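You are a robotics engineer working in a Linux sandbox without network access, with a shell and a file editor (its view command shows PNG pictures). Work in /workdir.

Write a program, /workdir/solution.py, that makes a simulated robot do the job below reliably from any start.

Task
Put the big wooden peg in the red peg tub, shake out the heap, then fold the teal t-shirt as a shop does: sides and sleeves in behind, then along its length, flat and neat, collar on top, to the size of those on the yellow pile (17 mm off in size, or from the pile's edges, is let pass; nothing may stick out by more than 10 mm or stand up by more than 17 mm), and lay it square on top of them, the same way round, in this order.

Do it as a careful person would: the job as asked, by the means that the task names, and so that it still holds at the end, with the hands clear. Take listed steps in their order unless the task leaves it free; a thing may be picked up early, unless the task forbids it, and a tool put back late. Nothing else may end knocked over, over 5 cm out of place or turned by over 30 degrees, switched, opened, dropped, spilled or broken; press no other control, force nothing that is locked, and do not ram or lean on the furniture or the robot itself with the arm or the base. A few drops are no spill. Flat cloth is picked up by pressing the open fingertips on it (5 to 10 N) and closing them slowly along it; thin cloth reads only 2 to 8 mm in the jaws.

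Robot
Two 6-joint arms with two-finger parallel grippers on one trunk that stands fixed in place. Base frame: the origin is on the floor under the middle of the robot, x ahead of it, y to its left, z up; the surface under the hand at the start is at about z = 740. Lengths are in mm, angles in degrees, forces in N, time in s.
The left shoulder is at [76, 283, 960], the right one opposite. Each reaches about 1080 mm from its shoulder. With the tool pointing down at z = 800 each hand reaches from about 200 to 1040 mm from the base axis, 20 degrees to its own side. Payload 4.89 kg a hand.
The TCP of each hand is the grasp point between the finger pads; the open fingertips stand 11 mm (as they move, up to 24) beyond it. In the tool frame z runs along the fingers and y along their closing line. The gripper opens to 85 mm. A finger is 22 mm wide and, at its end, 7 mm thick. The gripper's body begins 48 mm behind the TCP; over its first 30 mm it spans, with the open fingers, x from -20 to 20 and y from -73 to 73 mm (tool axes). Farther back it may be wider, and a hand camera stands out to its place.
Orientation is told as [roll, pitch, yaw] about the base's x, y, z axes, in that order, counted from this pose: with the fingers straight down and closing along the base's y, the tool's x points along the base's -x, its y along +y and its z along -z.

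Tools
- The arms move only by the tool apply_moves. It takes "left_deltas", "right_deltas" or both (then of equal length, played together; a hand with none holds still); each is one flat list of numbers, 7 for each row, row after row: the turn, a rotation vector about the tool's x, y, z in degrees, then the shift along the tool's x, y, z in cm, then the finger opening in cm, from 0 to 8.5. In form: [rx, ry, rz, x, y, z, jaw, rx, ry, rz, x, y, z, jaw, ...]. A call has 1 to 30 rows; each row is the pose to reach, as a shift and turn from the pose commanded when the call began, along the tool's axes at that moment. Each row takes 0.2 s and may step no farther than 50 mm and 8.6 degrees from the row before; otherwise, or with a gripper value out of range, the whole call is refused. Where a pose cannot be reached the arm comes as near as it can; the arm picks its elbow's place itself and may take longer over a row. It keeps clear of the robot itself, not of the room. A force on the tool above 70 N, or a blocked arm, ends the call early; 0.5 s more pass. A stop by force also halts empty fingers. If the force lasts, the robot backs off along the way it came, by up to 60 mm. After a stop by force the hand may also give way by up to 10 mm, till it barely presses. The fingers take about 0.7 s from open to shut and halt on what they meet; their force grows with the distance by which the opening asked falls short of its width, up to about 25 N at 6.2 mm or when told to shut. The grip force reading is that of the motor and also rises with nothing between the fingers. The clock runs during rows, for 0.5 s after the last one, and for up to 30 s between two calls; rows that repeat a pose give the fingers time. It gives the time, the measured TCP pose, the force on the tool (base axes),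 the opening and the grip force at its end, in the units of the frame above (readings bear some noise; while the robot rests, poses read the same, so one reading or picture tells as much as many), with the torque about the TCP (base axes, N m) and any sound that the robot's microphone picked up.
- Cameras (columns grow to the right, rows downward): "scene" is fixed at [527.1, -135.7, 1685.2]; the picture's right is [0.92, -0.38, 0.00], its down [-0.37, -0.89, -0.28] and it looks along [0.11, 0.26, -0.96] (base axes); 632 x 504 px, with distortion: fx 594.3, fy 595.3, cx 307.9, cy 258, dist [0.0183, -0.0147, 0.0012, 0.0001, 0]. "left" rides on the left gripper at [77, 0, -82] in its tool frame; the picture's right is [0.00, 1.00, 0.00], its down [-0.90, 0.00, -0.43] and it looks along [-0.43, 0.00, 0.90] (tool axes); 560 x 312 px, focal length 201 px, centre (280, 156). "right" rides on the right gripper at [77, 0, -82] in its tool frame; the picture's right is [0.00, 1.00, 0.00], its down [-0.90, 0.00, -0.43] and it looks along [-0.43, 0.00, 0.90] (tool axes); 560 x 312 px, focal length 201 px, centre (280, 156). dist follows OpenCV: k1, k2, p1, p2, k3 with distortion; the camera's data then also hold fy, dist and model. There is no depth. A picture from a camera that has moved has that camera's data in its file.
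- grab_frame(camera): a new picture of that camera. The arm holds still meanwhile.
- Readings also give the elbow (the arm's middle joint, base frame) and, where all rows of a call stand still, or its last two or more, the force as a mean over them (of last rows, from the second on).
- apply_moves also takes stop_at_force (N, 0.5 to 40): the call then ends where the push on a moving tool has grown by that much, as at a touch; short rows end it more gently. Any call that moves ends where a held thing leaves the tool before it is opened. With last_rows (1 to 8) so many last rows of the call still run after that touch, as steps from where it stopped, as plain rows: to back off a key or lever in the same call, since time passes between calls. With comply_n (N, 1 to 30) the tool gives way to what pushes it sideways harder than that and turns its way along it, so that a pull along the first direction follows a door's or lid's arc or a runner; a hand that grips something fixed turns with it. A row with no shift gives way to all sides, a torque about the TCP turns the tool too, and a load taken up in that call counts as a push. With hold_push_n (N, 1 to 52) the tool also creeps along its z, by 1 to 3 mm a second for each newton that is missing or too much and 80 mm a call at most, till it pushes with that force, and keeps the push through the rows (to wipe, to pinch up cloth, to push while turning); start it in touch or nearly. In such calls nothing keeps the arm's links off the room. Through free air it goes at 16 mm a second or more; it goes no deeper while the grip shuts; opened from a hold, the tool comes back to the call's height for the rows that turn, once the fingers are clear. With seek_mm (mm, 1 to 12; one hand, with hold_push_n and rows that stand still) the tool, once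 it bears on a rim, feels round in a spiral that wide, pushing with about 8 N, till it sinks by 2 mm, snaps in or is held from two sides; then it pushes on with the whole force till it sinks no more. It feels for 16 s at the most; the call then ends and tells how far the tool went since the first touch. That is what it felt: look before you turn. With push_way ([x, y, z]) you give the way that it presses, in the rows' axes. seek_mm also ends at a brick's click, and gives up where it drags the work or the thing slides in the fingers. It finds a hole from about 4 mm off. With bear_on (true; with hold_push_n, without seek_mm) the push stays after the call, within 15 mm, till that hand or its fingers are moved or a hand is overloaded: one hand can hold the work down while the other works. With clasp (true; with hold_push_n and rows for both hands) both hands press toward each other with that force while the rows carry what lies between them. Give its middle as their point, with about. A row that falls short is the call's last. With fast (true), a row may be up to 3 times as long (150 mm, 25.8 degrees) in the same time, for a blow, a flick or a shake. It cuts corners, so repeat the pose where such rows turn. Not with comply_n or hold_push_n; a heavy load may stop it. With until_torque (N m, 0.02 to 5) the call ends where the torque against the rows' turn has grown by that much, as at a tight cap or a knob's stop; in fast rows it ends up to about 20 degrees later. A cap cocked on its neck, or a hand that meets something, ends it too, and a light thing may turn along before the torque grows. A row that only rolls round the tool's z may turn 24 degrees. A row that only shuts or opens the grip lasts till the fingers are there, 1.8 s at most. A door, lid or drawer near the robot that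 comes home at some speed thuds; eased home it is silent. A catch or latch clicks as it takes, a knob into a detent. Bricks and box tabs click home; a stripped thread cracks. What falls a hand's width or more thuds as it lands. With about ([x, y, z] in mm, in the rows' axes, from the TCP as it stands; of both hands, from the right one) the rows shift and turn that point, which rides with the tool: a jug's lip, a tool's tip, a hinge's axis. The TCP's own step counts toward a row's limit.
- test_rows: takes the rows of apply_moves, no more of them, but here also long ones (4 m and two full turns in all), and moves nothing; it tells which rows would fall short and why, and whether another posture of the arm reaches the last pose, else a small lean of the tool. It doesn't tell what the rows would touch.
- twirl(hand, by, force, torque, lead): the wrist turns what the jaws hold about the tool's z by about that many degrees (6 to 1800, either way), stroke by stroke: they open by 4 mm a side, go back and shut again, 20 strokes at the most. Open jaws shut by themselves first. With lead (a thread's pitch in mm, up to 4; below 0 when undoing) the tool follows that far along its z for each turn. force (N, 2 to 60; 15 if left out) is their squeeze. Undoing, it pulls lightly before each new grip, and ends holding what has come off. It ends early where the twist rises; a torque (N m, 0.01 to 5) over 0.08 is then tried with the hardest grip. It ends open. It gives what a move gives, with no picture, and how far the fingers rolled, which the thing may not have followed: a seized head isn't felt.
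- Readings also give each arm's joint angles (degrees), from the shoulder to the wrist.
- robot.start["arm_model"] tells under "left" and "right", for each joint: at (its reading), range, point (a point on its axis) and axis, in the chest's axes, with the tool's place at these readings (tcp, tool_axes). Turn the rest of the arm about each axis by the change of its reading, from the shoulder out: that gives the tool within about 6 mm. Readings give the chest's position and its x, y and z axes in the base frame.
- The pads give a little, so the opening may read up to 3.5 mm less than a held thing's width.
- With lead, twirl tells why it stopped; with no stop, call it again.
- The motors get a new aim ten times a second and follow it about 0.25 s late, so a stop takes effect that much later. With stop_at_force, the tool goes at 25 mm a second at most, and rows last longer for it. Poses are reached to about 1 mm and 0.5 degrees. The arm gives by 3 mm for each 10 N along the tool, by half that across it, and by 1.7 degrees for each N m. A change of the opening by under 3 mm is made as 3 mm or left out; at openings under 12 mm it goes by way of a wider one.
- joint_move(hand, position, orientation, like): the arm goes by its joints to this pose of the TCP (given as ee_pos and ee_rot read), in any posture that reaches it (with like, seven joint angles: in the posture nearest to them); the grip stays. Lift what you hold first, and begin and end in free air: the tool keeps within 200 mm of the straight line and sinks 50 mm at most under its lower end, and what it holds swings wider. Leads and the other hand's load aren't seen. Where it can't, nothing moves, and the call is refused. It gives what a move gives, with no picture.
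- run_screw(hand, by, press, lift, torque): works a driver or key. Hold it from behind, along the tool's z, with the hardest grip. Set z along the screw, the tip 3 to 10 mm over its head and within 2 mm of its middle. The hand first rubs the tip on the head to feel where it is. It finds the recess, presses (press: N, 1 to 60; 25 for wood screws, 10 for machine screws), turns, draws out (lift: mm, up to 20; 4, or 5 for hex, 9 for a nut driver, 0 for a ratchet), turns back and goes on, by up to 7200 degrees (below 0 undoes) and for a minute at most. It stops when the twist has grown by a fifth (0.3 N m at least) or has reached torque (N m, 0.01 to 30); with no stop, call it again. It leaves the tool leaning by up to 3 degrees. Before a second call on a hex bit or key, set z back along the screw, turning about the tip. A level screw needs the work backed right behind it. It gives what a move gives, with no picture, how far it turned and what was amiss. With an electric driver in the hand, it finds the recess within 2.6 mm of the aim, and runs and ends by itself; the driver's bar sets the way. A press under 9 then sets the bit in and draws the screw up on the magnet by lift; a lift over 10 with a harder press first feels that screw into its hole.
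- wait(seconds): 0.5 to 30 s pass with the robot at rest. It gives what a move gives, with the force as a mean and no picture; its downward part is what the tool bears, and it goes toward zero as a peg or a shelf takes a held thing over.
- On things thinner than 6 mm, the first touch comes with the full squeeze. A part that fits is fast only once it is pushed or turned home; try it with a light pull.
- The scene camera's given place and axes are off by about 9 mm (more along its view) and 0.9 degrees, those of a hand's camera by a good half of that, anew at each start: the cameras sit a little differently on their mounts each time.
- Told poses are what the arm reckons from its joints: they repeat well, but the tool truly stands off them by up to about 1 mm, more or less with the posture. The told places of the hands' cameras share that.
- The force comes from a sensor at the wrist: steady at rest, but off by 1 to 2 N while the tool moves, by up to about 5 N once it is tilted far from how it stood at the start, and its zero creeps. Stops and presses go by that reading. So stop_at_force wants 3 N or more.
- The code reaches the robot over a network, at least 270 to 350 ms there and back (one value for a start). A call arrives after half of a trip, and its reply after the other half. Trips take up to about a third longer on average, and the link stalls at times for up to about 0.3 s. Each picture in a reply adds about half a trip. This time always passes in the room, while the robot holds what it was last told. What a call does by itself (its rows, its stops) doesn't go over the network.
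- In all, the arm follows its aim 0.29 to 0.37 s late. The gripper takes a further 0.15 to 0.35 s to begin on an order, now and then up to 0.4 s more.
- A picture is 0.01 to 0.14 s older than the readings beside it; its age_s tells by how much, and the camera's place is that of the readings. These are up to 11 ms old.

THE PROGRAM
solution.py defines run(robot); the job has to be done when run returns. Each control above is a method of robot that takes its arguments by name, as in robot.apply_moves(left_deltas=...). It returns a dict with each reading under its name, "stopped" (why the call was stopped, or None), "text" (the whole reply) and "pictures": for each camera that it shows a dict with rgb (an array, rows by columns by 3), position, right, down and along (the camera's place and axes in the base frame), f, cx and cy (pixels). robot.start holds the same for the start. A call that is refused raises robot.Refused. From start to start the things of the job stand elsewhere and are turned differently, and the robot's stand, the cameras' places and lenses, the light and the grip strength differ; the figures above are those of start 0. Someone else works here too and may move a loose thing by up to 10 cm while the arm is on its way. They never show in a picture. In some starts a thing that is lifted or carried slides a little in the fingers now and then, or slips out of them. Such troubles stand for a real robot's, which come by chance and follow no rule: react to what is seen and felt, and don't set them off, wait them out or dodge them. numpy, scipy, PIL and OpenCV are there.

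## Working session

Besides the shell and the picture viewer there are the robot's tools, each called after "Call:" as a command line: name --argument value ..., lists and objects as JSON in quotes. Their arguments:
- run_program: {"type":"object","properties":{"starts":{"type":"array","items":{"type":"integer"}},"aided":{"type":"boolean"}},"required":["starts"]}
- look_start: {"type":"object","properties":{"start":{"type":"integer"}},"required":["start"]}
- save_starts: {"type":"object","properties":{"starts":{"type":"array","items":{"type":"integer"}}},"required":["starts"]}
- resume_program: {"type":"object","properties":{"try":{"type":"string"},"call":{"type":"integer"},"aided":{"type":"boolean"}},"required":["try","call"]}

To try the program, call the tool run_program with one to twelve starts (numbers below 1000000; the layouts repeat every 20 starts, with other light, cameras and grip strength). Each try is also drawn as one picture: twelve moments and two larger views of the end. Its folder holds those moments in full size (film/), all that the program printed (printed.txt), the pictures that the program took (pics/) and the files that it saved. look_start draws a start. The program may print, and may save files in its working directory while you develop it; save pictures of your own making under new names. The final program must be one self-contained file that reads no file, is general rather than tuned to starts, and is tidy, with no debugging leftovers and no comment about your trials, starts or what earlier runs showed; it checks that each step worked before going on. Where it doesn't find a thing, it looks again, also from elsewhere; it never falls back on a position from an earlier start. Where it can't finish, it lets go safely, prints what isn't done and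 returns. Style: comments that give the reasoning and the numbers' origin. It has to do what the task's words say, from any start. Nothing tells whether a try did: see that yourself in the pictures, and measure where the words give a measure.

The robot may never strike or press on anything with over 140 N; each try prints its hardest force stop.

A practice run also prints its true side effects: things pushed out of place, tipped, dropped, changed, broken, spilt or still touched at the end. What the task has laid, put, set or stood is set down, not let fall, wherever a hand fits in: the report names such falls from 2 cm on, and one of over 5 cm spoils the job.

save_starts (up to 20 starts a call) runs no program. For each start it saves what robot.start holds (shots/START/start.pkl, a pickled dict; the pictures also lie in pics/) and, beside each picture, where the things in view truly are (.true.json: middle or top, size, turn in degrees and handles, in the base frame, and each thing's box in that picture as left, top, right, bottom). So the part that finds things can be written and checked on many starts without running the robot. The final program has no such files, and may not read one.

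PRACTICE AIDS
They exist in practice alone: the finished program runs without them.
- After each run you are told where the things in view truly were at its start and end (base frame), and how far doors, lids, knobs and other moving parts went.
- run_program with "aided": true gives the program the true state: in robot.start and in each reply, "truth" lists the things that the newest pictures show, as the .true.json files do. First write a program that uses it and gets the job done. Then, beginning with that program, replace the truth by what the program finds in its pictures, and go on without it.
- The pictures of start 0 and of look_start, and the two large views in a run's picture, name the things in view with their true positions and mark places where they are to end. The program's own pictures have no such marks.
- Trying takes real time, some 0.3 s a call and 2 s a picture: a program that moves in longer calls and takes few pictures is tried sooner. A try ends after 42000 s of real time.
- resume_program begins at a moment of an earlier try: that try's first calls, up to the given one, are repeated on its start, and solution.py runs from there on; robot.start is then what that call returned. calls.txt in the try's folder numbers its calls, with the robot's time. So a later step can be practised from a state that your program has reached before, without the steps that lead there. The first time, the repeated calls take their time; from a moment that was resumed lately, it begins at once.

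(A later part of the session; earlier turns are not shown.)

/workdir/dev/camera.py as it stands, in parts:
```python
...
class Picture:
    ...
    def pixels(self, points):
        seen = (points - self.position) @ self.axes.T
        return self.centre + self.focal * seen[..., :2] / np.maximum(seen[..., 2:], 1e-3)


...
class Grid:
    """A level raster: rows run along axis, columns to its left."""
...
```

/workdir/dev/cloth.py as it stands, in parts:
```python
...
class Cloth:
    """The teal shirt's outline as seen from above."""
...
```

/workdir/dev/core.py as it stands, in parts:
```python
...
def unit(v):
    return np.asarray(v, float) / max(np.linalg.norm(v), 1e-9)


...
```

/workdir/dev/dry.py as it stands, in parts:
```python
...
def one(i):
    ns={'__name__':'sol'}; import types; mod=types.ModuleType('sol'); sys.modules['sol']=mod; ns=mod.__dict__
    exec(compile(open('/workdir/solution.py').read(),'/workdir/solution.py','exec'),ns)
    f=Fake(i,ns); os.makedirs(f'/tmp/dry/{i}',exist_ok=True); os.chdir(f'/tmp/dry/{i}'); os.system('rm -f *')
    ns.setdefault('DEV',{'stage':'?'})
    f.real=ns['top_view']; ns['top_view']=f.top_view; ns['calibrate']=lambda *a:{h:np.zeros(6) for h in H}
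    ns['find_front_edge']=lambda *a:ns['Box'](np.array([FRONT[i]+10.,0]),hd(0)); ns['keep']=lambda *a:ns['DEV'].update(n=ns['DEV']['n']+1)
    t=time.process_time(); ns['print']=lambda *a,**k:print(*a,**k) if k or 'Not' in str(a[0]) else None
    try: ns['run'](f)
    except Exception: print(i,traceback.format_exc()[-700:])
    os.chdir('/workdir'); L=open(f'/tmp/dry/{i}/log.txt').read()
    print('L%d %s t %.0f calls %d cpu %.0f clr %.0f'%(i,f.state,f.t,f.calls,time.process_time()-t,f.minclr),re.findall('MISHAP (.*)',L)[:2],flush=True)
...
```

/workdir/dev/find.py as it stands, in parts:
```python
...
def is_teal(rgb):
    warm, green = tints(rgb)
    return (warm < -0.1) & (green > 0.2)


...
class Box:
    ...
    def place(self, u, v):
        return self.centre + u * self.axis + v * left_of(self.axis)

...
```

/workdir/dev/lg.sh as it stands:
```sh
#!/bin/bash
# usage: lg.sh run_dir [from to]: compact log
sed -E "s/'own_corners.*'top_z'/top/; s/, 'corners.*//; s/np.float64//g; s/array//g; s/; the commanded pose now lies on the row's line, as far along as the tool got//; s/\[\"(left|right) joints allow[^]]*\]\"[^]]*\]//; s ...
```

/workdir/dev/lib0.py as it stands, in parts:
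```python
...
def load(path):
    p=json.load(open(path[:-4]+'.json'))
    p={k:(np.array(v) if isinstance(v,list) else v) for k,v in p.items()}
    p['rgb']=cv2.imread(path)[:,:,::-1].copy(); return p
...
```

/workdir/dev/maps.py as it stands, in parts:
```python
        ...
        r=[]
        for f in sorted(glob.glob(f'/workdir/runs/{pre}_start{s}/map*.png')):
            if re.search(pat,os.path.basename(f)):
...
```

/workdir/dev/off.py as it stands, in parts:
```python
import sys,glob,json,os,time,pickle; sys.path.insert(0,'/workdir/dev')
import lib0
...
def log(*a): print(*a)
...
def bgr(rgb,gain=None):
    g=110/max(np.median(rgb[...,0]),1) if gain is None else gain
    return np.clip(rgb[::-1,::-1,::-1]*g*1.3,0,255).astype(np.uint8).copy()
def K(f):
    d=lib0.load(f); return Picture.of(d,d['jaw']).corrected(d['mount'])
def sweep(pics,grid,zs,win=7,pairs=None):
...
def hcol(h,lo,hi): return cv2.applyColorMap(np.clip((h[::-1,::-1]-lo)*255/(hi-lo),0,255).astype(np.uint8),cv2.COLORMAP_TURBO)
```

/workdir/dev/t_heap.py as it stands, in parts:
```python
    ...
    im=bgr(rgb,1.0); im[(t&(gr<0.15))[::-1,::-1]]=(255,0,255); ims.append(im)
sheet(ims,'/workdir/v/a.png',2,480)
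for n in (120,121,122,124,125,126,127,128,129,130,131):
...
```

```bash
cd /workdir && cat dev/core.py dev/camera.py
```

```text
import math
from dataclasses import dataclass, field, replace
from functools import cached_property
from itertools import combinations, product

import cv2
import numpy as np
from scipy import ndimage, optimize
from scipy.spatial.transform import Rotation

HANDS = ("left", "right")
SIDE = {"left": 1.0, "right": -1.0}          # sign of y on each hand's own side
OTHER = {"left": "right", "right": "left"}


class Failed(Exception):
    """A step that cannot be finished."""


class Mishap(Failed):
    """The shirt did not do as meant; it can be spread out and folded anew."""


# ---------------------------------------------------------------- geometry

def vec(*values):
    return np.array(values, float)


def unit(v):
    return np.asarray(v, float) / max(np.linalg.norm(v), 1e-9)


def heading(degrees):
    return vec(math.cos(math.radians(degrees)), math.sin(math.radians(degrees)))


def bearing(v):
    return math.degrees(math.atan2(v[1], v[0]))


def cross(a, b):
    return vec(a[1] * b[2] - a[2] * b[1], a[2] * b[0] - a[0] * b[2], a[0] * b[1] - a[1] * b[0])


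def left_of(v):
    return vec(-v[1], v[0])


def wrap(angle, period=360.0):
    return (angle + period / 2) % period - period / 2


def at(xy, z):
    return vec(xy[0], xy[1], z)


# ---------------------------------------------------------------- the arms

FINGERS_DOWN = np.diag([-1.0, 1.0, -1.0])    # tool axes at roll = pitch = yaw = 0
TIP = 24.0                                   # shut fingertips beyond the TCP


@dataclass(frozen=True)
class Pose:
    """A hand's pose, told by the place of its shut fingertips.

    yaw is not wrapped, so that the wrist turns the way that is meant. lean is
    the level direction in which the fingers point, its length in degrees.
    """
    tip: np.ndarray
    yaw: float = 0.0
    lean: np.ndarray = field(default_factory=lambda: np.zeros(2))
    jaw: float = 85.0

    @cached_property
    def axes(self):
        tilt = cv2.Rodrigues(np.radians([self.lean[1], -self.lean[0], 0.0]))[0]
        return tilt @ cv2.Rodrigues(np.radians([0.0, 0.0, self.yaw]))[0] @ FINGERS_DOWN

    @property
    def tcp(self):
        return self.tip - TIP * self.axes[:, 2]

    def but(self, **changes):
        return replace(self, **changes)

    def shifted(self, *shift):
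        return self.but(tip=self.tip + vec(*shift))

    def toward(self, goal, t):
        return Pose(self.tip + t * (goal.tip - self.tip), self.yaw + t * (goal.yaw - self.yaw),
                    self.lean + t * (goal.lean - self.lean), goal.jaw)


# Link lengths, read off robot.start["arm_model"].
SHOULDER = vec(60.0, 420.0, 960.0)           # the left arm's; the right one mirrors it
UPPER_ARM, FOREARM, WRIST_OFFSET, WRIST_LINK, WRIST_TO_TCP = 425.0, 392.0, 134.0, 100.0, 242.0
STRETCH = UPPER_ARM + FOREARM - 8.0          # a fully stretched elbow is slow and inexact
FOLDED = 230.0                               # nearer than this, the wrist is over the trunk
ARM_GAP = 58.0                               # the robot stops arms that are 45 mm apart by this model


def arm_links(hand, pose):
    """The arm as capsules (end, end, radius), or None if it cannot take the pose."""
    mirror = vec(1.0, SIDE[hand], 1.0)
    axes = pose.axes * mirror[:, None]
    tcp, along = pose.tcp * mirror, axes[:, 2]
    wrist3 = tcp - WRIST_TO_TCP * along
    out = (wrist3 - SHOULDER)[:2]
    if np.linalg.norm(out) < 2 * WRIST_OFFSET:
        return None
    forward = at(heading(bearing(out) + math.degrees(math.asin(WRIST_OFFSET / np.linalg.norm(out)))), 0)
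    across = at(left_of(forward), 0)
    link = unit(cross(along, across))
    wrist2 = wrist3 - WRIST_LINK * link
    wrist1 = wrist2 + WRIST_OFFSET * across
    span = np.linalg.norm(wrist1 - SHOULDER)
    last_joint = math.degrees(math.atan2(-axes[:, 0] @ cross(link, along), -axes[:, 0] @ link))
    last_joint = SIDE[hand] * pose.yaw + wrap(last_joint - SIDE[hand] * pose.yaw)
    if not FOLDED < span <= STRETCH or abs(last_joint) > 168:
        return None
    line = (wrist1 - SHOULDER) / span
    foot = (span ** 2 + UPPER_ARM ** 2 - FOREARM ** 2) / (2 * span)
    elbow = SHOULDER + foot * line + math.sqrt(UPPER_ARM ** 2 - foot ** 2) * cross(line, across)
    camera = tcp + axes @ vec(77, 0, -82)
    capsules = [(SHOULDER - WRIST_OFFSET * across, elbow - WRIST_OFFSET * across, 58),
                (elbow, wrist1, 45), (wrist1 + 15 * across, wrist2, 45),
                (wrist2 - 15 * link, wrist3, 45), (wrist3 - 15 * along, tcp - 100 * along, 45),
                (tcp - 60 * along - 45 * axes[:, 1], tcp - 60 * along + 45 * axes[:, 1], 24),
                (tcp - 95 * along, camera, 24)]
    capsules += [(tcp - 40 * along + finger, tcp + 10 * along + finger, 14)
                 for finger in (axes[:, 1] * (pose.jaw / 2 + 6) * side for side in (1, -1))]
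    return [(a * mirror, b * mirror, radius) for a, b, radius in capsules]


def arm_clearance(poses):
    """The gap between the two arms; far below zero if one cannot take its pose."""
    balls = []
    for hand in HANDS:
        links = arm_links(hand, poses[hand])
        if links is None:
            return -1000.0
        balls.append(np.array([[*(a + t * (b - a)), radius] for a, b, radius in links
                               for t in np.linspace(0, 1, 2 + int(np.linalg.norm(b - a) / 30))]))
    left, right = balls
    gaps = np.linalg.norm(left[:, None, :3] - right[None, :, :3], axis=2) - left[:, 3:] - right[:, 3]
    return float(gaps.min())


def within_reach(hand, pose, way=None):
    """The pose, leaning as little more as is needed to reach it: radially, or only along way."""
    outward = pose.tip[:2] - SHOULDER[:2] * vec(1, SIDE[hand])
    sign = 1 if np.linalg.norm(outward) > 600 else -1       # away from the shoulder if far, else toward it
    way = sign * (unit(outward) if way is None else unit(way) * math.copysign(1, np.dot(way, outward)))
    for extra in range(0, 72):
        leaning = pose.but(lean=pose.lean + extra * way)
        if arm_links(hand, leaning):
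            return leaning
    raise Mishap(f"the {hand} hand cannot reach {np.round(pose.tip)}")


def keep_apart(poses):
    """Both hands' poses, leaning away from each other as little as keeps the arms apart."""
    best = (-np.inf, None)
    for leans in sorted(product(range(0, 36, 7), repeat=2), key=np.linalg.norm):
        leaning = {hand: within_reach(hand, poses[hand].but(lean=poses[hand].lean + vec(0, -SIDE[hand] * lean)))
                   for hand, lean in zip(HANDS, leans)}
        best = max(best, (arm_clearance(leaning), leaning), key=lambda entry: entry[0])
        if best[0] > ARM_GAP:
            break
    return best[1]


def wrist_yaw(yaw, near, turn=0.0):
    """Of the yaws that give the same closing line, the one nearest to near that the wrist can take and turn on from."""
    yaws = wrap(yaw, 180) + vec(-180, 0, 180)
    return float(min(yaws, key=lambda y: abs(y - near) + 20 * max(0, abs(y) - 135, abs(y + turn) - 135)))


def hand_points(pose):
    """Corners of the fingers, the gripper's body and the camera, the fingertips' four first."""
    finger = pose.jaw / 2
    sections = ((4, 11, finger + 7), (20, 11, finger + 10), (38, 13, finger + 16), (55, 15, finger + 30), (72, 20, 70))
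    corners = [(x * a, y * b, -back) for back, x, y in sections for a in (1, -1) for b in (1, -1)]
    corners += [(97, y, -back) for y in (-22, 22) for back in (90, 120)]
    return pose.tip + np.array(corners) @ pose.axes.T


class Arms:
    """Moves the hands through poses in the base frame."""

    def __init__(self, robot):
        self.robot, self.reply, self.pose = robot, robot.start, {}
        for hand in HANDS:
            self.pose[hand] = self.measured(hand, Pose(np.zeros(3)))

    def measured(self, hand, like):
        turn = Rotation.from_euler("xyz", self.reply[hand + "_ee_rot"], degrees=True)
        along = turn.apply([0.0, 0.0, -1.0])
        lean = unit(along[:2]) * math.degrees(math.acos(np.clip(-along[2], -1, 1)))
        spin = Rotation.from_rotvec([-lean[1], lean[0], 0.0], degrees=True) * turn
        yaw = like.yaw + wrap(spin.as_rotvec(degrees=True)[2] - like.yaw)
        return Pose(vec(*self.reply[hand + "_ee_pos"]) + TIP * along, yaw, lean, like.jaw)

    def force(self, hand):
        return vec(*self.reply[hand + "_wrist_force"])

    def gap(self, hand):
        return self.reply[hand + "_finger_gap"]

    def play(self, rows, **options):
        """Plays one pose a row for each hand; tells whether the rows ran to their end."""
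        count = max(len(path) for path in rows.values())
        for first in range(0, count, 30):
            deltas, last = {}, {}
            for hand, path in rows.items():
                axes, origin, numbers = self.pose[hand].axes, self.pose[hand].tcp, []
                for k in range(first, min(count, first + 30)):
                    last[hand] = pose = path[min(k, len(path) - 1)]
                    numbers += [*Rotation.from_matrix(axes.T @ pose.axes).as_rotvec(degrees=True),
                                *(axes.T @ (pose.tcp - origin) / 10), pose.jaw / 10]
                deltas[hand + "_deltas"] = [float(x) for x in numbers]
            self.reply = self.robot.apply_moves(**deltas, **options)
            arrived = not self.reply["stopped"]
            for hand, goal in last.items():
                arrived &= self.note_pose(hand, goal, free=not options.keys() & {"hold_push_n", "stop_at_force"})
            if not arrived:
                log("  not arrived:", self.reply["stopped"], [l for l in self.reply["text"].split("\n") if ":" not in l[:45]], {h: (np.round(g.tip), np.round(self.pose[h].tip)) for h, g in last.items()})  # DEV
                return False
        return True

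    def note_pose(self, hand, goal, free):
        """Keeps track of the commanded pose, from which the next rows count."""
        now = self.measured(hand, goal)
        twist = angle_between(now, goal)
        load = np.linalg.norm(self.force(hand))
        if twist < 1.0 + 0.3 * load:
            now = goal.but(tip=now.tip)
        if load > 3:            # the arm gives by 0.3 mm a newton along the tool, by half that across
            along = now.axes[:, 2]
            now = now.but(tip=now.tip - 0.15 * (self.force(hand) + (self.force(hand) @ along) * along))
        self.pose[hand] = now
        return not free or (np.linalg.norm(now.tip - goal.tip) < 12 and twist < 6)

    def rows(self, legs, step=45.0, turn=8.0):
        """Rows through legs (each: hand -> pose) on straight lines, both hands in time."""
        now = {hand: self.pose[hand] for leg in legs for hand in leg}
        rows = {hand: [pose] for hand, pose in now.items()}
        for leg in legs:
            goal = {**now, **{hand: within_reach(hand, pose) for hand, pose in leg.items()}}
            for point in between(now, goal, step, turn):
                point = {hand: within_reach(hand, pose) for hand, pose in point.items()}
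                for row in between({hand: path[-1] for hand, path in rows.items()}, point, step + 3, turn + 0.4):
                    for hand in rows:
                        rows[hand].append(row[hand])
            now = goal
        return {hand: path[1:] for hand, path in rows.items()}

    def move(self, *legs, step=45.0, turn=8.0, **options):
        return self.play(self.rows(legs, step, turn), **options)

    def travel(self, goal, *then):
        """Goes through free air to goal, by a way that keeps the arms apart, and on through further legs."""
        now = dict(self.pose)
        goal = {**now, **{hand: within_reach(hand, pose) for hand, pose in goal.items()}}
        wide = lambda poses: {hand: pose.shifted(-40, SIDE[hand] * 130, 0) for hand, pose in poses.items()}
        enough = min(ARM_GAP, arm_clearance(now), arm_clearance(goal)) - 4
        best = (-np.inf, None)
        for route in ([goal], *([{hand: goal[hand]}, goal] for hand in HANDS), [wide(now), wide(goal), goal]):
            rows = self.rows(route)
            gap = min(arm_clearance(dict(zip(rows, row))) for row in zip(*rows.values()))
            best = max(best, (gap, route), key=lambda entry: entry[0])
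            if gap >= enough:
                break
        return self.move(*best[1], *then)


def between(start, goal, step, turn):
    """Evenly spaced rows from start to goal, none longer than step (mm) and turn (degrees)."""
    count = 1
    for hand, a in start.items():
        b = goal[hand]
        swing = math.hypot(b.yaw - a.yaw, np.linalg.norm(b.lean - a.lean))
        way = np.linalg.norm(b.tip - a.tip) + TIP * math.radians(np.linalg.norm(b.lean - a.lean))
        count = max(count, math.ceil(way / step), math.ceil(swing / turn))
    while True:
        rows = [{hand: a.toward(goal[hand], k / count) for hand, a in start.items()} for k in range(count + 1)]
        if all(angle_between(a[hand], b[hand]) <= turn for a, b in zip(rows, rows[1:]) for hand in start):
            return rows[1:]
        count += 1


def angle_between(a, b):
    return math.degrees(math.acos(np.clip((np.trace(a.axes.T @ b.axes) - 1) / 2, -1, 1)))


# ---------------------------------------------------------------- the cameras

CAMERA_ON_TOOL = vec(77.0, 0.0, -82.0)       # from the robot's data sheet
FREE_ROWS = 178                              # the fingers never reach above this picture row


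@dataclass(frozen=True)
class Picture:
    """A hand camera's picture; the rows of axes are its right, down and viewing direction."""
    rgb: np.ndarray
    position: np.ndarray
    axes: np.ndarray
    focal: float
    centre: np.ndarray
    free: np.ndarray                         # where the hand itself is not in the way

    @classmethod
    def of(cls, data, jaw):
        rgb = np.asarray(data["rgb"])
        rows, columns = np.indices(rgb.shape[:2])
        gap = np.abs(columns - data["cx"]) < 0.85 * jaw - 16        # between the open fingers
        free = (rows < FREE_ROWS) | (gap & (rows < 280))
        return cls(rgb, vec(*data["position"]), np.array([data[k] for k in ("right", "down", "along")], float),
                   data["f"], vec(data["cx"], data["cy"]), free.astype(np.uint8))

    def corrected(self, mount):
        """The picture with its camera turned (degrees) and shifted (mm) on its mount."""
        turn = Rotation.from_rotvec(mount[:3], degrees=True).as_matrix()
        return replace(self, position=self.position + mount[3:] @ self.axes, axes=turn @ self.axes)

    def pixels(self, points):
        seen = (points - self.position) @ self.axes.T
        return self.centre + self.focal * seen[..., :2] / np.maximum(seen[..., 2:], 1e-3)


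@dataclass(frozen=True)
class Grid:
    """A level raster: rows run along axis, columns to its left."""
    middle: np.ndarray
    half: tuple
    z: float
    step: float = 2.0
    axis: np.ndarray = field(default_factory=lambda: vec(1, 0))

    @property
    def shape(self):
        return tuple(2 * int(h / self.step) + 1 for h in self.half)

    def place(self, cells):
        """Base x, y of (row, column) cells."""
        offset = (np.asarray(cells, float) - (vec(*self.shape) - 1) / 2) * self.step
        return self.middle + offset[..., :1] * self.axis + offset[..., 1:] * left_of(self.axis)

    def cell(self, places):
        offset = (np.asarray(places, float) - self.middle) @ np.array([self.axis, left_of(self.axis)]).T
        return offset / self.step + (vec(*self.shape) - 1) / 2

    def view(self, picture):
        """The picture as seen from straight above, and where that is valid."""
        corner, below, beside = (at(p, self.z) for p in self.place([(0, 0), (1, 0), (0, 1)]))
        lens = np.array([[picture.focal, 0, picture.centre[0]], [0, picture.focal, picture.centre[1]], [0, 0, 1]])
        warp = lens @ picture.axes @ np.array([beside - corner, below - corner, corner - picture.position]).T
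        size, (rows, columns) = self.shape[::-1], np.ogrid[:self.shape[0], :self.shape[1]]
        rgb = cv2.warpPerspective(picture.rgb, warp, size, flags=cv2.INTER_LINEAR | cv2.WARP_INVERSE_MAP,
                                  borderMode=cv2.BORDER_REPLICATE)
        free = cv2.warpPerspective(picture.free, warp, size, flags=cv2.INTER_NEAREST | cv2.WARP_INVERSE_MAP)
        ahead = warp[2, 0] * columns + warp[2, 1] * rows + warp[2, 2] > 0
        return rgb.astype(np.float32), (free > 0) & ahead


def blur(image, sigma):
    return cv2.GaussianBlur(np.asarray(image, np.float32), (0, 0), sigma)


def texture(rgb):
    """Local contrast as a grey picture, the same whatever the camera's gain."""
    light = np.log(rgb.sum(axis=2) + 30)
    return np.clip(128 + 400 * (blur(light, 0.8) - blur(light, 6)), 0, 255).astype(np.uint8)


def track(first, second, valid):
    """Cells (row, column) that show the same corner in two top views."""
    valid = cv2.erode(valid.astype(np.uint8), np.ones((17, 17), np.uint8))
    a = cv2.goodFeaturesToTrack(first, 60, 0.03, 9, mask=valid, blockSize=7)
    if a is None:
        return np.zeros((0, 2)), np.zeros((0, 2))
    b = cv2.calcOpticalFlowPyrLK(first, second, a, None, winSize=(15, 15), maxLevel=2)[0]
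    back = cv2.calcOpticalFlowPyrLK(second, first, b, None, winSize=(15, 15), maxLevel=2)[0]
    a, b, back = a[:, 0], b[:, 0], back[:, 0]
    patch = lambda image, p: cv2.getRectSubPix(image, (15, 15), (float(p[0]), float(p[1])))
    good = [np.linalg.norm(p - r) < 0.4 and
            cv2.matchTemplate(patch(first, p), patch(second, q), cv2.TM_CCOEFF_NORMED)[0, 0] > 0.85
            for p, q, r in zip(a, b, back)]
    return a[good, ::-1], b[good, ::-1]


def calibrate(shots, table):
    """Each hand camera's turn and shift on its mount, from (hand, picture) pairs.

    Corners are matched in top views of the table and of the floor. The true
    mounts make the two sight lines of each corner meet, and those of floor
    corners meet at z = 0.
    """
    matches = []
    for grid in (Grid(vec(700, 0), (400, 700), table + 8), Grid(vec(100, 0), (700, 1200), 0.0, 5.0)):
        views = [(texture(rgb), valid) for rgb, valid in (grid.view(picture) for _, picture in shots)]
        for i, j in combinations(range(len(shots)), 2):
            for cells in zip(*track(views[i][0], views[j][0], views[i][1] & views[j][1])):
                rays = [shots[k][1].axes @ unit(at(p, grid.z) - shots[k][1].position)
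                        for k, p in zip((i, j), grid.place(cells))]
                matches.append(((i, j), rays, grid.z == 0))
    if len(matches) < 50:
        return {hand: np.zeros(6) for hand in HANDS}
    index, rays, on_floor = (np.array(column) for column in zip(*matches))
    typical = np.tile([0.3] * 3 + [3.0] * 3, 2)         # data sheet: 0.5 degrees and 5 mm in all

    def misses(mounts):
        pictures = [picture.corrected(mounts.reshape(2, 6)[HANDS.index(hand)]) for hand, picture in shots]
        origin = np.array([p.position for p in pictures])[index]
        way = np.einsum("nki,nkij->nkj", rays, np.array([p.axes for p in pictures])[index])
        base = origin[:, 1] - origin[:, 0]
        normal = np.cross(way[:, 0] + way[:, 1], base)
        normal /= np.linalg.norm(normal, axis=1, keepdims=True)
        skew = np.sum((way[:, 0] - way[:, 1]) * normal, axis=1)
        foot = (origin - way * origin[..., 2:] / way[..., 2:])[on_floor]
        apart = np.sum((foot[:, 0] - foot[:, 1]) * np.cross(normal[on_floor], [0, 0, 1]), axis=1)
        angles = np.r_[skew, apart / np.linalg.norm(foot - origin[on_floor], axis=2).mean(axis=1)]
        return np.r_[angles * shots[0][1].focal / 0.3, mounts / typical]      # corners are good to 0.3 px

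    mounts = np.zeros(12)
    for scale in (4.0, 1.0):
        mounts = optimize.least_squares(misses, mounts, loss="cauchy", f_scale=scale, x_scale=typical,
                                        max_nfev=15).x
    log("calibrated", len(index), int(on_floor.sum()), np.round(np.median(np.abs(misses(mounts))) * 0.3, 2), np.round(mounts, 2))  # DEV
    return dict(zip(HANDS, mounts.reshape(2, 6)))
```

```bash
cd /workdir && cat > dev/hm.py <<'EOF'
# hm.py PRE starts [tag]: stereo height maps (over the pile top) of the last check pictures
import sys; sys.path.insert(0,'/workdir/dev')
exec(open('/workdir/dev/off.py').read())
import re
pre,ss=sys.argv[1],sys.argv[2].split(','); tag=sys.argv[3] if len(sys.argv)>3 else 'check'
tiles=[]
for s in ss:
    run=f'/workdir/runs/{pre}_start{s}'
    fs=sorted(glob.glob(f'{run}/[0-9]*_{tag}_*.png'))[-4:]
    if not fs: continue
    pics=[K(f) for f in fs]
    t=open(run+'/log.txt').read(); line=[l for l in t.split('\n') if l.startswith('survey')][0]
    m=re.findall(r'centre=array\(\[([^\]]*)\]\), axis=array\(\[([^\]]*)\]\)',line)[2]
    c=np.array([float(x) for x in m[0].split(',')]); pos=np.array([p.position[:2] for p in pics]); 
    ax=unit(pos[1]-pos[0]+pos[2]-pos[3]); c=pos.mean(0)
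    g=Grid(c,(135,125),800,1.5,ax)
    h,q=sweep(pics,g,np.arange(785,862,1.5),win=6)
    rgb=np.zeros(g.shape+(3,)); 
    # ortho picture at the measured heights
    cells=np.stack(np.indices(g.shape),-1); P3=np.dstack([g.place(cells),ndimage.median_filter(h,7)])
    d=np.array([np.linalg.norm(P3[...,:2]-p.position[:2],axis=2) for p in pics]).argmin(0)
    for k,p in enumerate(pics):
        px=p.pixels(P3).astype(np.float32); v=cv2.remap(p.rgb,px[...,0],px[...,1],cv2.INTER_LINEAR); rgb[d==k]=v[d==k]
    teal=ndimage.binary_erosion(ndimage.binary_fill_holes(is_teal(rgb.astype(np.float32))),iterations=4)
    hm=ndimage.median_filter(h,5)-791
    print(s,'pct 10/50/90/99',np.percentile(hm[teal],[10,50,90,99]).round(),'true top',json.load(open(fs[-1][:-3]+'json'))['tee']['top_z']-791)
    a=hcol(hm,0,60); a[~ndimage.binary_dilation(teal,iterations=4)]//=4
    im=np.vstack([bgr(rgb,1.0),a]); im=cv2.resize(im,None,fx=1.4,fy=1.4); cv2.putText(im,s,(3,14),0,0.5,(0,255,255),1); tiles.append(im)
n=6
rows=[np.hstack(tiles[i:i+n]+[tiles[0]*0]*(n-len(tiles[i:i+n]) if len(tiles)>n else 0)) for i in range(0,len(tiles),n)]
cv2.imwrite('/workdir/v/a.png',np.vstack(rows))
EOF
python3 dev/hm.py 015 171,161,162,163,167,169; cp v/a.png v/b.png; python3 dev/hm.py 014 141,143,150,152,154,157
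```

```text
171 pct 10/50/90/99 [18. 27. 40. 45.] true top 46.0
161 pct 10/50/90/99 [15. 32. 44. 49.] true top 48.0
162 pct 10/50/90/99 [21. 34. 46. 56.] true top 50.0
163 pct 10/50/90/99 [15. 26. 44. 48.] true top 51.0
167 pct 10/50/90/99 [21. 30. 46. 50.] true top 50.0
169 pct 10/50/90/99 [16. 30. 48. 64.] true top 56.0
141 pct 10/50/90/99 [22. 30. 39. 44.] true top 40.0
143 pct 10/50/90/99 [14. 24. 32. 36.] true top 39.0
150 pct 10/50/90/99 [15. 26. 33. 44.] true top 46.0
152 pct 10/50/90/99 [ 9. 24. 38. 45.] true top 44.0
154 pct 10/50/90/99 [15. 27. 36. 38.] true top 40.0
157 pct 10/50/90/99 [12. 30. 36. 46.] true top 40.0
```

View /workdir/v/b.png

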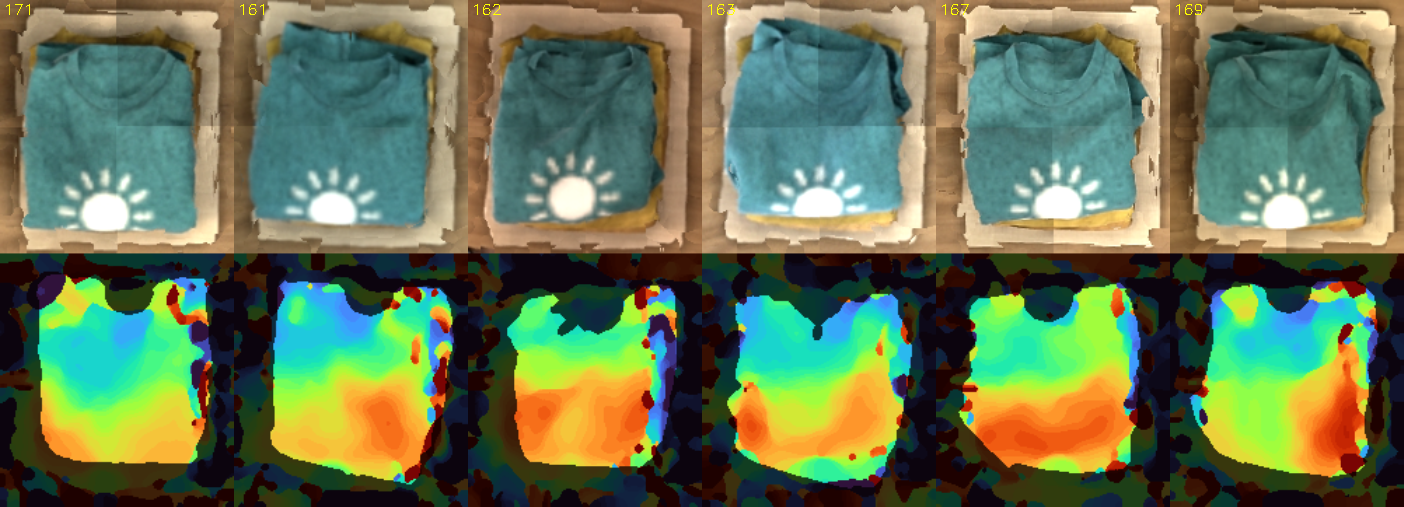

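View /workdir/v/a.png

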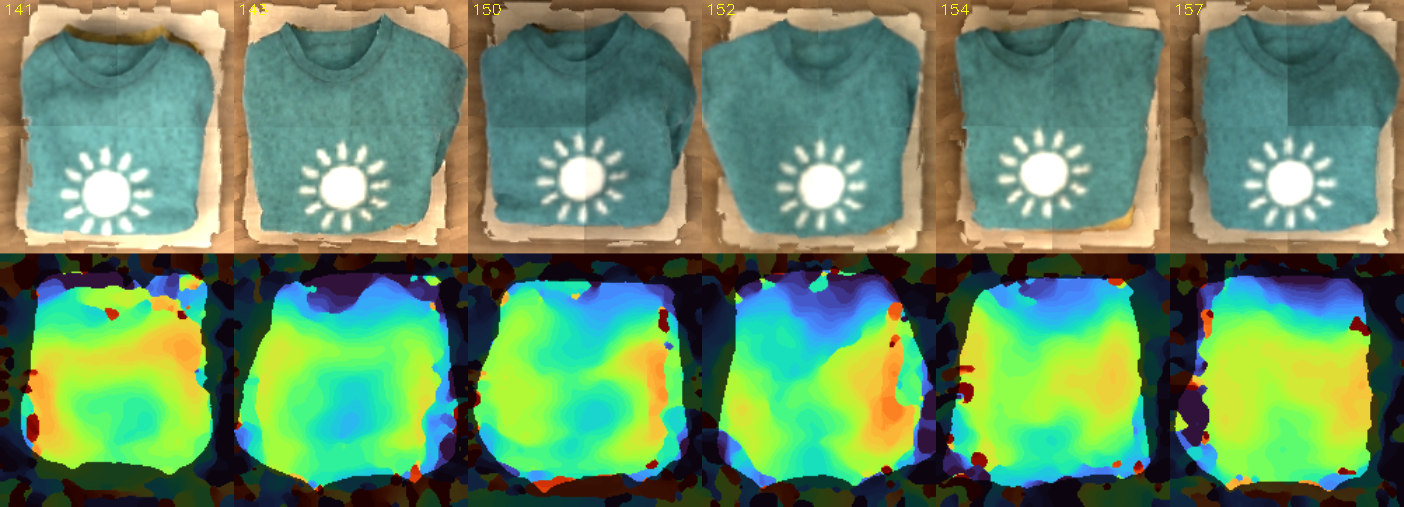

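```bash
cd /workdir && cat > dev/hs.py <<'EOF'
# hs.py PRE starts tag index [half]: stereo height map (over the table) of a two-hand look; index counts looks with that tag
import sys; sys.path.insert(0,'/workdir/dev')
exec(open('/workdir/dev/off.py').read())
pre,ss,tag,idx=sys.argv[1],sys.argv[2].split(','),sys.argv[3],int(sys.argv[4]); hu=int(sys.argv[5]) if len(sys.argv)>5 else 240; hv=int(sys.argv[6]) if len(sys.argv)>6 else 115
sc=float(sys.argv[7]) if len(sys.argv)>7 else 1.3
tiles=[]
for s in ss:
    run=f'/workdir/runs/{pre}_start{s}'
    ls=sorted(glob.glob(f'{run}/[0-9]*_{tag}_left.png'))
    if not ls: continue
    f=ls[idx]; n=int(os.path.basename(f)[:2]); fs=[f,f'{run}/%02d_{tag}_right.png'%(n+1)]
    pics=[K(f) for f in fs]; c=np.mean([p.position[:2] for p in pics],0)
    c=Cloth(pics,Grid(c,(400,340),750,1.5)).middle
    g=Grid(c,(hu,hv),750,1.5)
    h,q=sweep(pics,g,np.arange(738,800,1.5),win=6)
    rgb=np.zeros(g.shape+(3,)); cells=np.stack(np.indices(g.shape),-1); P3=np.dstack([g.place(cells),ndimage.median_filter(h,9)])
    d=np.array([np.linalg.norm(P3[...,:2]-p.position[:2],axis=2) for p in pics]).argmin(0)
    for k,p in enumerate(pics):
        px=p.pixels(P3).astype(np.float32); v=cv2.remap(p.rgb,px[...,0],px[...,1],cv2.INTER_CUBIC); rgb[d==k]=v[d==k]
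    teal=ndimage.binary_erosion(ndimage.binary_fill_holes(is_teal(rgb.astype(np.float32))),iterations=4)
    hm=ndimage.median_filter(h,5)-740
    print(s,'pct 10/50/90',np.percentile(hm[teal],[10,50,90]).round(),'true top',json.load(open(fs[-1][:-3]+'json'))['tee']['top_z']-740)
    a=hcol(hm,0,50); a[~ndimage.binary_dilation(teal,iterations=4)]//=4
    im=np.vstack([bgr(rgb,110/np.median(rgb[teal][:,1])),a]); im=cv2.resize(im,None,fx=sc,fy=sc,interpolation=cv2.INTER_CUBIC); cv2.putText(im,s,(3,14),0,0.5,(0,255,255),1); tiles.append(im)
cv2.imwrite('/workdir/v/a.png',np.hstack(tiles))
EOF
python3 dev/hs.py 015 171,161,162,163,167,169,177 sides -1; grep -h "top_z" runs/015_start1*/log.txt | sed -E "s/.*look ([0-9]+) area ([0-9]+).*top_z': ([0-9]+).*/\2:\3/" | tr '\n' ' '
```

```text
171 pct 10/50/90 [-2. 10. 28.] true top 34.0
161 pct 10/50/90 [-2. 13. 31.] true top 43.0
162 pct 10/50/90 [-2. 13. 30.] true top 38.0
163 pct 10/50/90 [-2. 13. 31.] true top 39.0
167 pct 10/50/90 [-2. 12. 31.] true top 38.0
169 pct 10/50/90 [-2. 12. 28.] true top 37.0
177 pct 10/50/90 [-2. 13. 32.] true top 40.0
27384:851 101200:784 93636:784 146173:758 98739:777 69318:777 36722:793 41073:850 27423:851 96705:767 136703:762 94214:770 70438:783 36832:780 34299:839 27324:851 98183:771 138593:762 89442:770 66253:778 33878:799 27575:841 27713:851 101452:765 145136:755 97179:780 67491:779 35975:780 32370:842 28422:851 99434:767 144405:768 141489:763 96120:771 70047:780 37611:783 27306:851 100282:769 145176:763 98559:772 70386:779 28143:851 99474:770 149638:757 98988:776 69819:778 37318:791 31556:841 27402:851 100680:774 146760:757 99132:775 69779:777 37093:789 33316:847 27868:851 102064:777 148772:757 99056:783 70458:774 38137:785 32917:837 28129:851 100779:766 146727:771 97816:775 73890:777 38434:787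 35935:843 27884:851 103261:770 147075:755 96963:773 67997:775 36463:797 32764:847 27679:851 102260:764 147856:755 98536:778 69583:780 36803:784 
```

View /workdir/v/a.png

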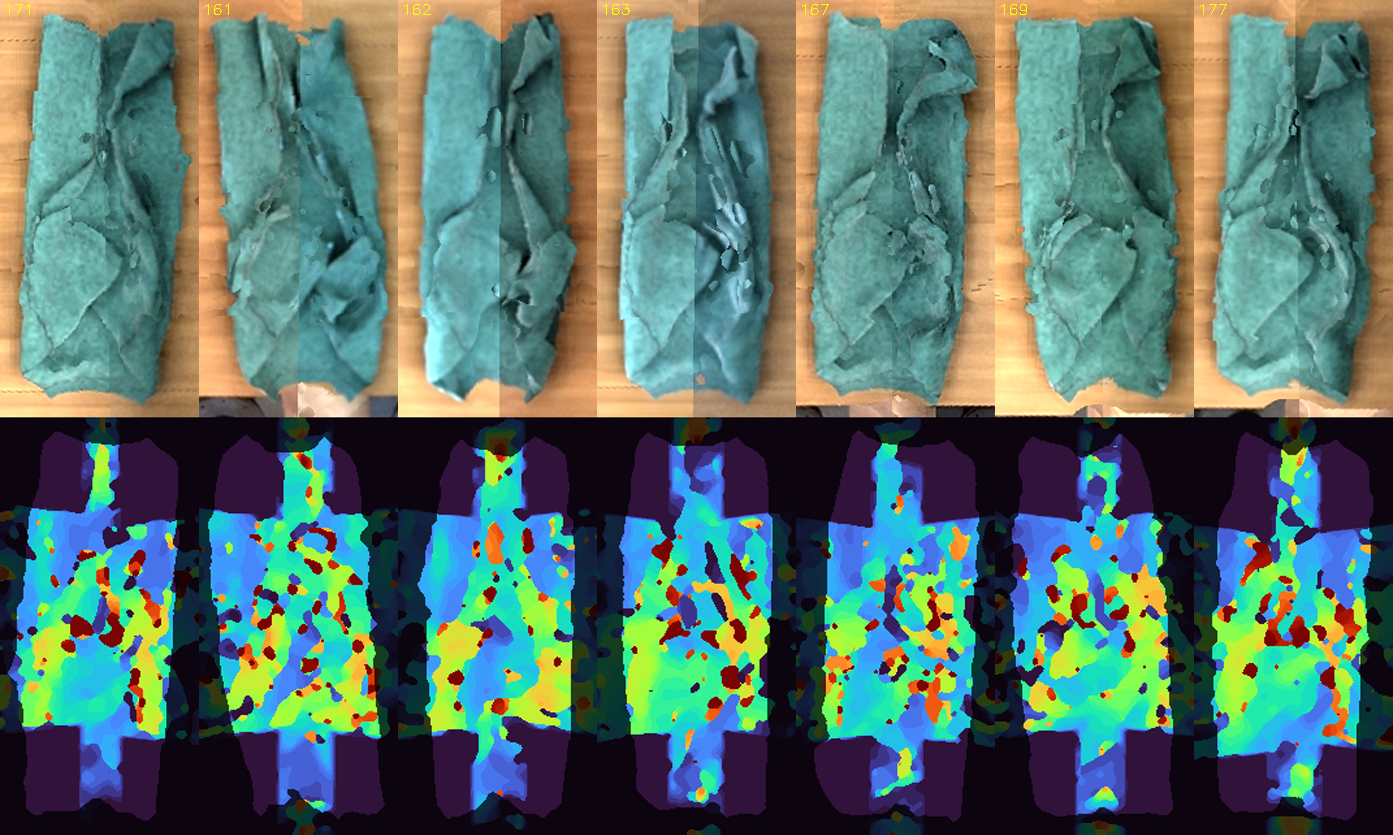

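```bash
cd /workdir && for s in 166 165 177 160; do echo == $s; W=200 dev/lg.sh runs/015_start$s | tail -9; done; grep -h "^bench" runs/015_start1*/log.txt | cut -c1-50; grep -h -A1 "^bite" runs/015_start1*/log.txt | cut -c1-200
```

```text
== 166
    carried t 191.7 w2037 | l [521,452,970] y-90 l[0,0] F[-0.5,-1.1,0.2] gap 84.8 | r [488,64,761] y0 l[0,-30] F[-1.1,-0.6,0.1] gap 2.8 clr 175
    pinched t 202 w2156 | l [500,238,740] y0 l[0,0] F[0.1,0.7,8.2] gap 2.8 | r [520,-347,971] y0 l[0,0] F[0.1,0.1,0.6] gap 85.2 clr 451
fold in left 160 182 -15
    carried t 204.9 w2226 | l [501,37,763] y0 l[0,30] F[-0.1,-0.7,0.4] gap 2.8 | r [520,-347,971] y0 l[0,0] F[0.2,0.1,0.8] gap 85.2 clr 137
look 25 area 70386.7 True {top: 779,'lies_open': 0.4
profile [342.   50.2] 0.4 ends [428,424,430] [86,85,84,86,89,89,90,90,90,90,91,91,90] [79,85,87,88,88,87,87,86,84,80,80,80,75]
== across 212.0
    pinched t 218.6 w2380 | l [749,121,743] y-88 l[0,-8] F[1.1,-1.2,7.1] gap 4 | r [750,0,745] y92 l[0,8] F[1.6,-0.5,5] gap 0 clr 65
MISHAP the hem cannot be pinched
== 165
look 27 area 37611 True {top: 783,'lies_open': 0.2
profile [533.2 123.6] -1.7 ends [216,219,218] [92,93,92,88,88,89] [93,94,86,85,86,88]
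== pile 272.6
bite 62 hem 38 92 95 62
  not arrived: stopped in row 10 (left hand): the held thing left the tool; the commanded pose is now the measured one "] {'left': (([595.,193.,741.]),([565.,194.,732.])),'right': (([592., 49.,742.]),
    pinched t 279.6 w3205 | l [565,194,732] y-91 l[9,0] F[-30.6,2.3,15.5] gap 58.4 | r [562,51,734] y89 l[9,4] F[-30.3,-5.3,13.8] gap 53.6 clr 61
  not arrived: None "] {'left': (([565.,194.,732.]),([554.,195.,740.])),'right': (([562., 51.,734.]),([553., 52.,744.]))}
  not arrived: stopped in row 5 (left hand): the held thing left the tool; the commanded pose is now the measured one "] {'left': (([565.,194.,822.]),([579.,193.,815.])),'right': (([562., 51.,824.]),(
MISHAP the shoulders cannot be pinched
== 177
    pinched t 207.1 w2183 | l [856,230,742] y-93 l[0,0] F[2.1,-0.8,6.8] gap 4 | r [848,108,747] y87 l[1,20] F[2.3,-0.2,5.6] gap 1.9 clr 74
    carried t 212.2 w2308 | l [455,245,763] y-93 l[15,-7] F[-0.1,-0.4,0.5] gap 4 | r [451,121,765] y87 l[41,14] F[-1.6,0.9,-1.1] gap 1.9 clr 87
look 25 area 36803.2 True {top: 784,'lies_open': 0.2
profile [433.  184.6] -2.7 ends [207,215,219] [92,95,97,96,92,82] [92,89,91,91,88,86]
== pile 222.4
bite 36 hem 12 85 91 39
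    pinched t 230 w2554 | l [460,250,738] y-94 l[9,-5] F[-43.9,3.5,-2.6] gap 48.7 | r [453,119,740] y86 l[14,3] F[-39,5.5,-2.5] gap 33.5 clr 59
  not arrived: stopped in row 4 (left hand): the held thing left the tool; the commanded pose is now the measured one "] {'left': (([460.,250.,828.]),([471.,249.,805.])),'right': (([453.,119.,830.]),(
MISHAP the shoulders cannot be pinched
== 160
profile [548.3 -35.9] 2.3 ends [210,217,224] [83,84,90,95,97,96] [86,95,88,85,86,83]
== pile 248.1
bite 47 hem 27 87 83 64
    pinched t 254.9 w2691 | l [585,25,746] y-82 l[6,-3] F[-1.3,0.3,6.8] gap 4 | r [601,-100,745] y98 l[4,9] F[-1.6,-1.1,7.1] gap 5.5 clr 61
    carried t 261.7 w2873 | l [571,-364,993] y-80 l[8,-13] F[0.7,-0.2,0.3] gap 3.5 | r [597,-492,995] y100 l[0,0] F[0,0.6,0] gap 3.2 clr 59
    carried t 267.1 w3024 | l [752,-332,808] y-80 l[0,-38] F[0.1,-1.4,0.1] gap 3.5 | r [773,-459,807] y100 l[-30,-5] F[-1.3,0.6,1.8] gap 2.8 clr 109
== check 271.1
look 37 area 41073 True {top: 850,'lies_open': 0.2
FINAL {'far': [88,87,82],'near': [126,157,134],'left': [78,85,91,94,101,100,79],'right': [111,118,118,114,106,102,66],'top': 850.0}
bench Box(centre=array([540., -40.]), axis=array([
bench Box(centre=array([489.,  70.]), axis=array([
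bench Box(centre=array([420.,  65.]), axis=array([
bench Box(centre=array([452., -25.]), axis=array([
bench Box(centre=array([540., 140.]), axis=array([
bench Box(centre=array([342.,  55.]), axis=array([
bench Box(centre=array([489.,   5.]), axis=array([
bench Box(centre=array([451., 120.]), axis=array([
bench Box(centre=array([452.,  90.]), axis=array([
bench Box(centre=array([570., -45.]), axis=array([
bench Box(centre=array([441., 120.]), axis=array([
bench Box(centre=array([441., 165.]), axis=array([
bite 47 hem 27 87 83 64
    pinched t 254.9 w2691 | l [585, 25, 746] y-82 l[6, -3] F[-1.3, 0.3, 6.8] gap 4.0 | r [601, -100, 745] y98 l[4, 9] F[-1.6, -1.1, 7.1] gap 5.5 clr 61
--
bite 61 hem 31 90 87 69
    pinched t 228.6 w2736 | l [537, 140, 744] y-87 l[5, -4] F[-2.3, -0.4, 8.5] gap 6.9 | r [544, 7, 746] y93 l[4, 4] F[-3.2, 1.1, 10.0] gap 7.6 clr 60
--
bite 51 hem 27 84 83 62
    pinched t 233.5 w2685 | l [466, 130, 745] y-91 l[9, -4] F[-2.8, -1.0, 7.5] gap 5.8 | r [465, 7, 745] y89 l[9, 8] F[-2.0, 0.7, 6.8] gap 5.8 clr 58
--
bite 46 hem 26 89 87 61
    pinched t 235.4 w2727 | l [502, 53, 745] y-91 l[5, -4] F[-1.7, -0.8, 6.2] gap 5.4 | r [499, -77, 744] y89 l[5, 4] F[-2.2, 0.7, 7.3] gap 4.4 clr 57
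--
bite 62 hem 38 92 95 62
  not arrived: stopped in row 10 (left hand): the held thing left the tool; the commanded pose is now the measured one ["left joints allow a turn about the tool's z of: [90.0, -250.0]", "right joints 
--
bite 66 hem 36 95 100 76
    pinched t 231.0 w2661 | l [560, 76, 747] y-91 l[4, 0] F[-2.5, -0.4, 9.4] gap 6.8 | r [558, -75, 741] y89 l[4, 0] F[-2.1, 0.1, 7.1] gap 4.6 clr 61
--
bite 59 hem 39 87 92 73
    pinched t 239.0 w2614 | l [506, 182, 744] y-84 l[5, -3] F[-2.4, -1.8, 8.1] gap 7.5 | r [521, 48, 745] y96 l[4, 4] F[-3.0, 0.1, 9.4] gap 3.7 clr 62
--
bite 73 hem 49 90 88 84
    pinched t 232.9 w2732 | l [539, 164, 743] y-94 l[7, -5] F[1.0, 0.3, 13.1] gap 7.9 | r [526, 31, 746] y86 l[8, 3] F[-2.3, 0.1, 8.5] gap 8.6 clr 61
--
bite 42 hem 8 99 94 55
    pinched t 241.0 w2784 | l [602, 16, 743] y-87 l[6, 0] F[-2.5, -1.6, 7.5] gap 6.0 | r [610, -133, 745] y93 l[6, 0] F[-2.6, 0.3, 7.0] gap 4.0 clr 59
--
bite 70 hem 40 90 98 87
    pinched t 225.5 w2463 | l [513, 195, 745] y-87 l[4, 0] F[-2.5, -1.3, 8.5] gap 7.1 | r [521, 52, 745] y93 l[4, 4] F[-2.1, -0.3, 9.4] gap 5.6 clr 61
--
bite 36 hem 12 85 91 39
    pinched t 230.0 w2554 | l [460, 250, 738] y-94 l[9, -5] F[-43.9, 3.5, -2.6] gap 48.7 | r [453, 119, 740] y86 l[14, 3] F[-39.0, 5.5, -2.5] gap 33.5 clr 59
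```

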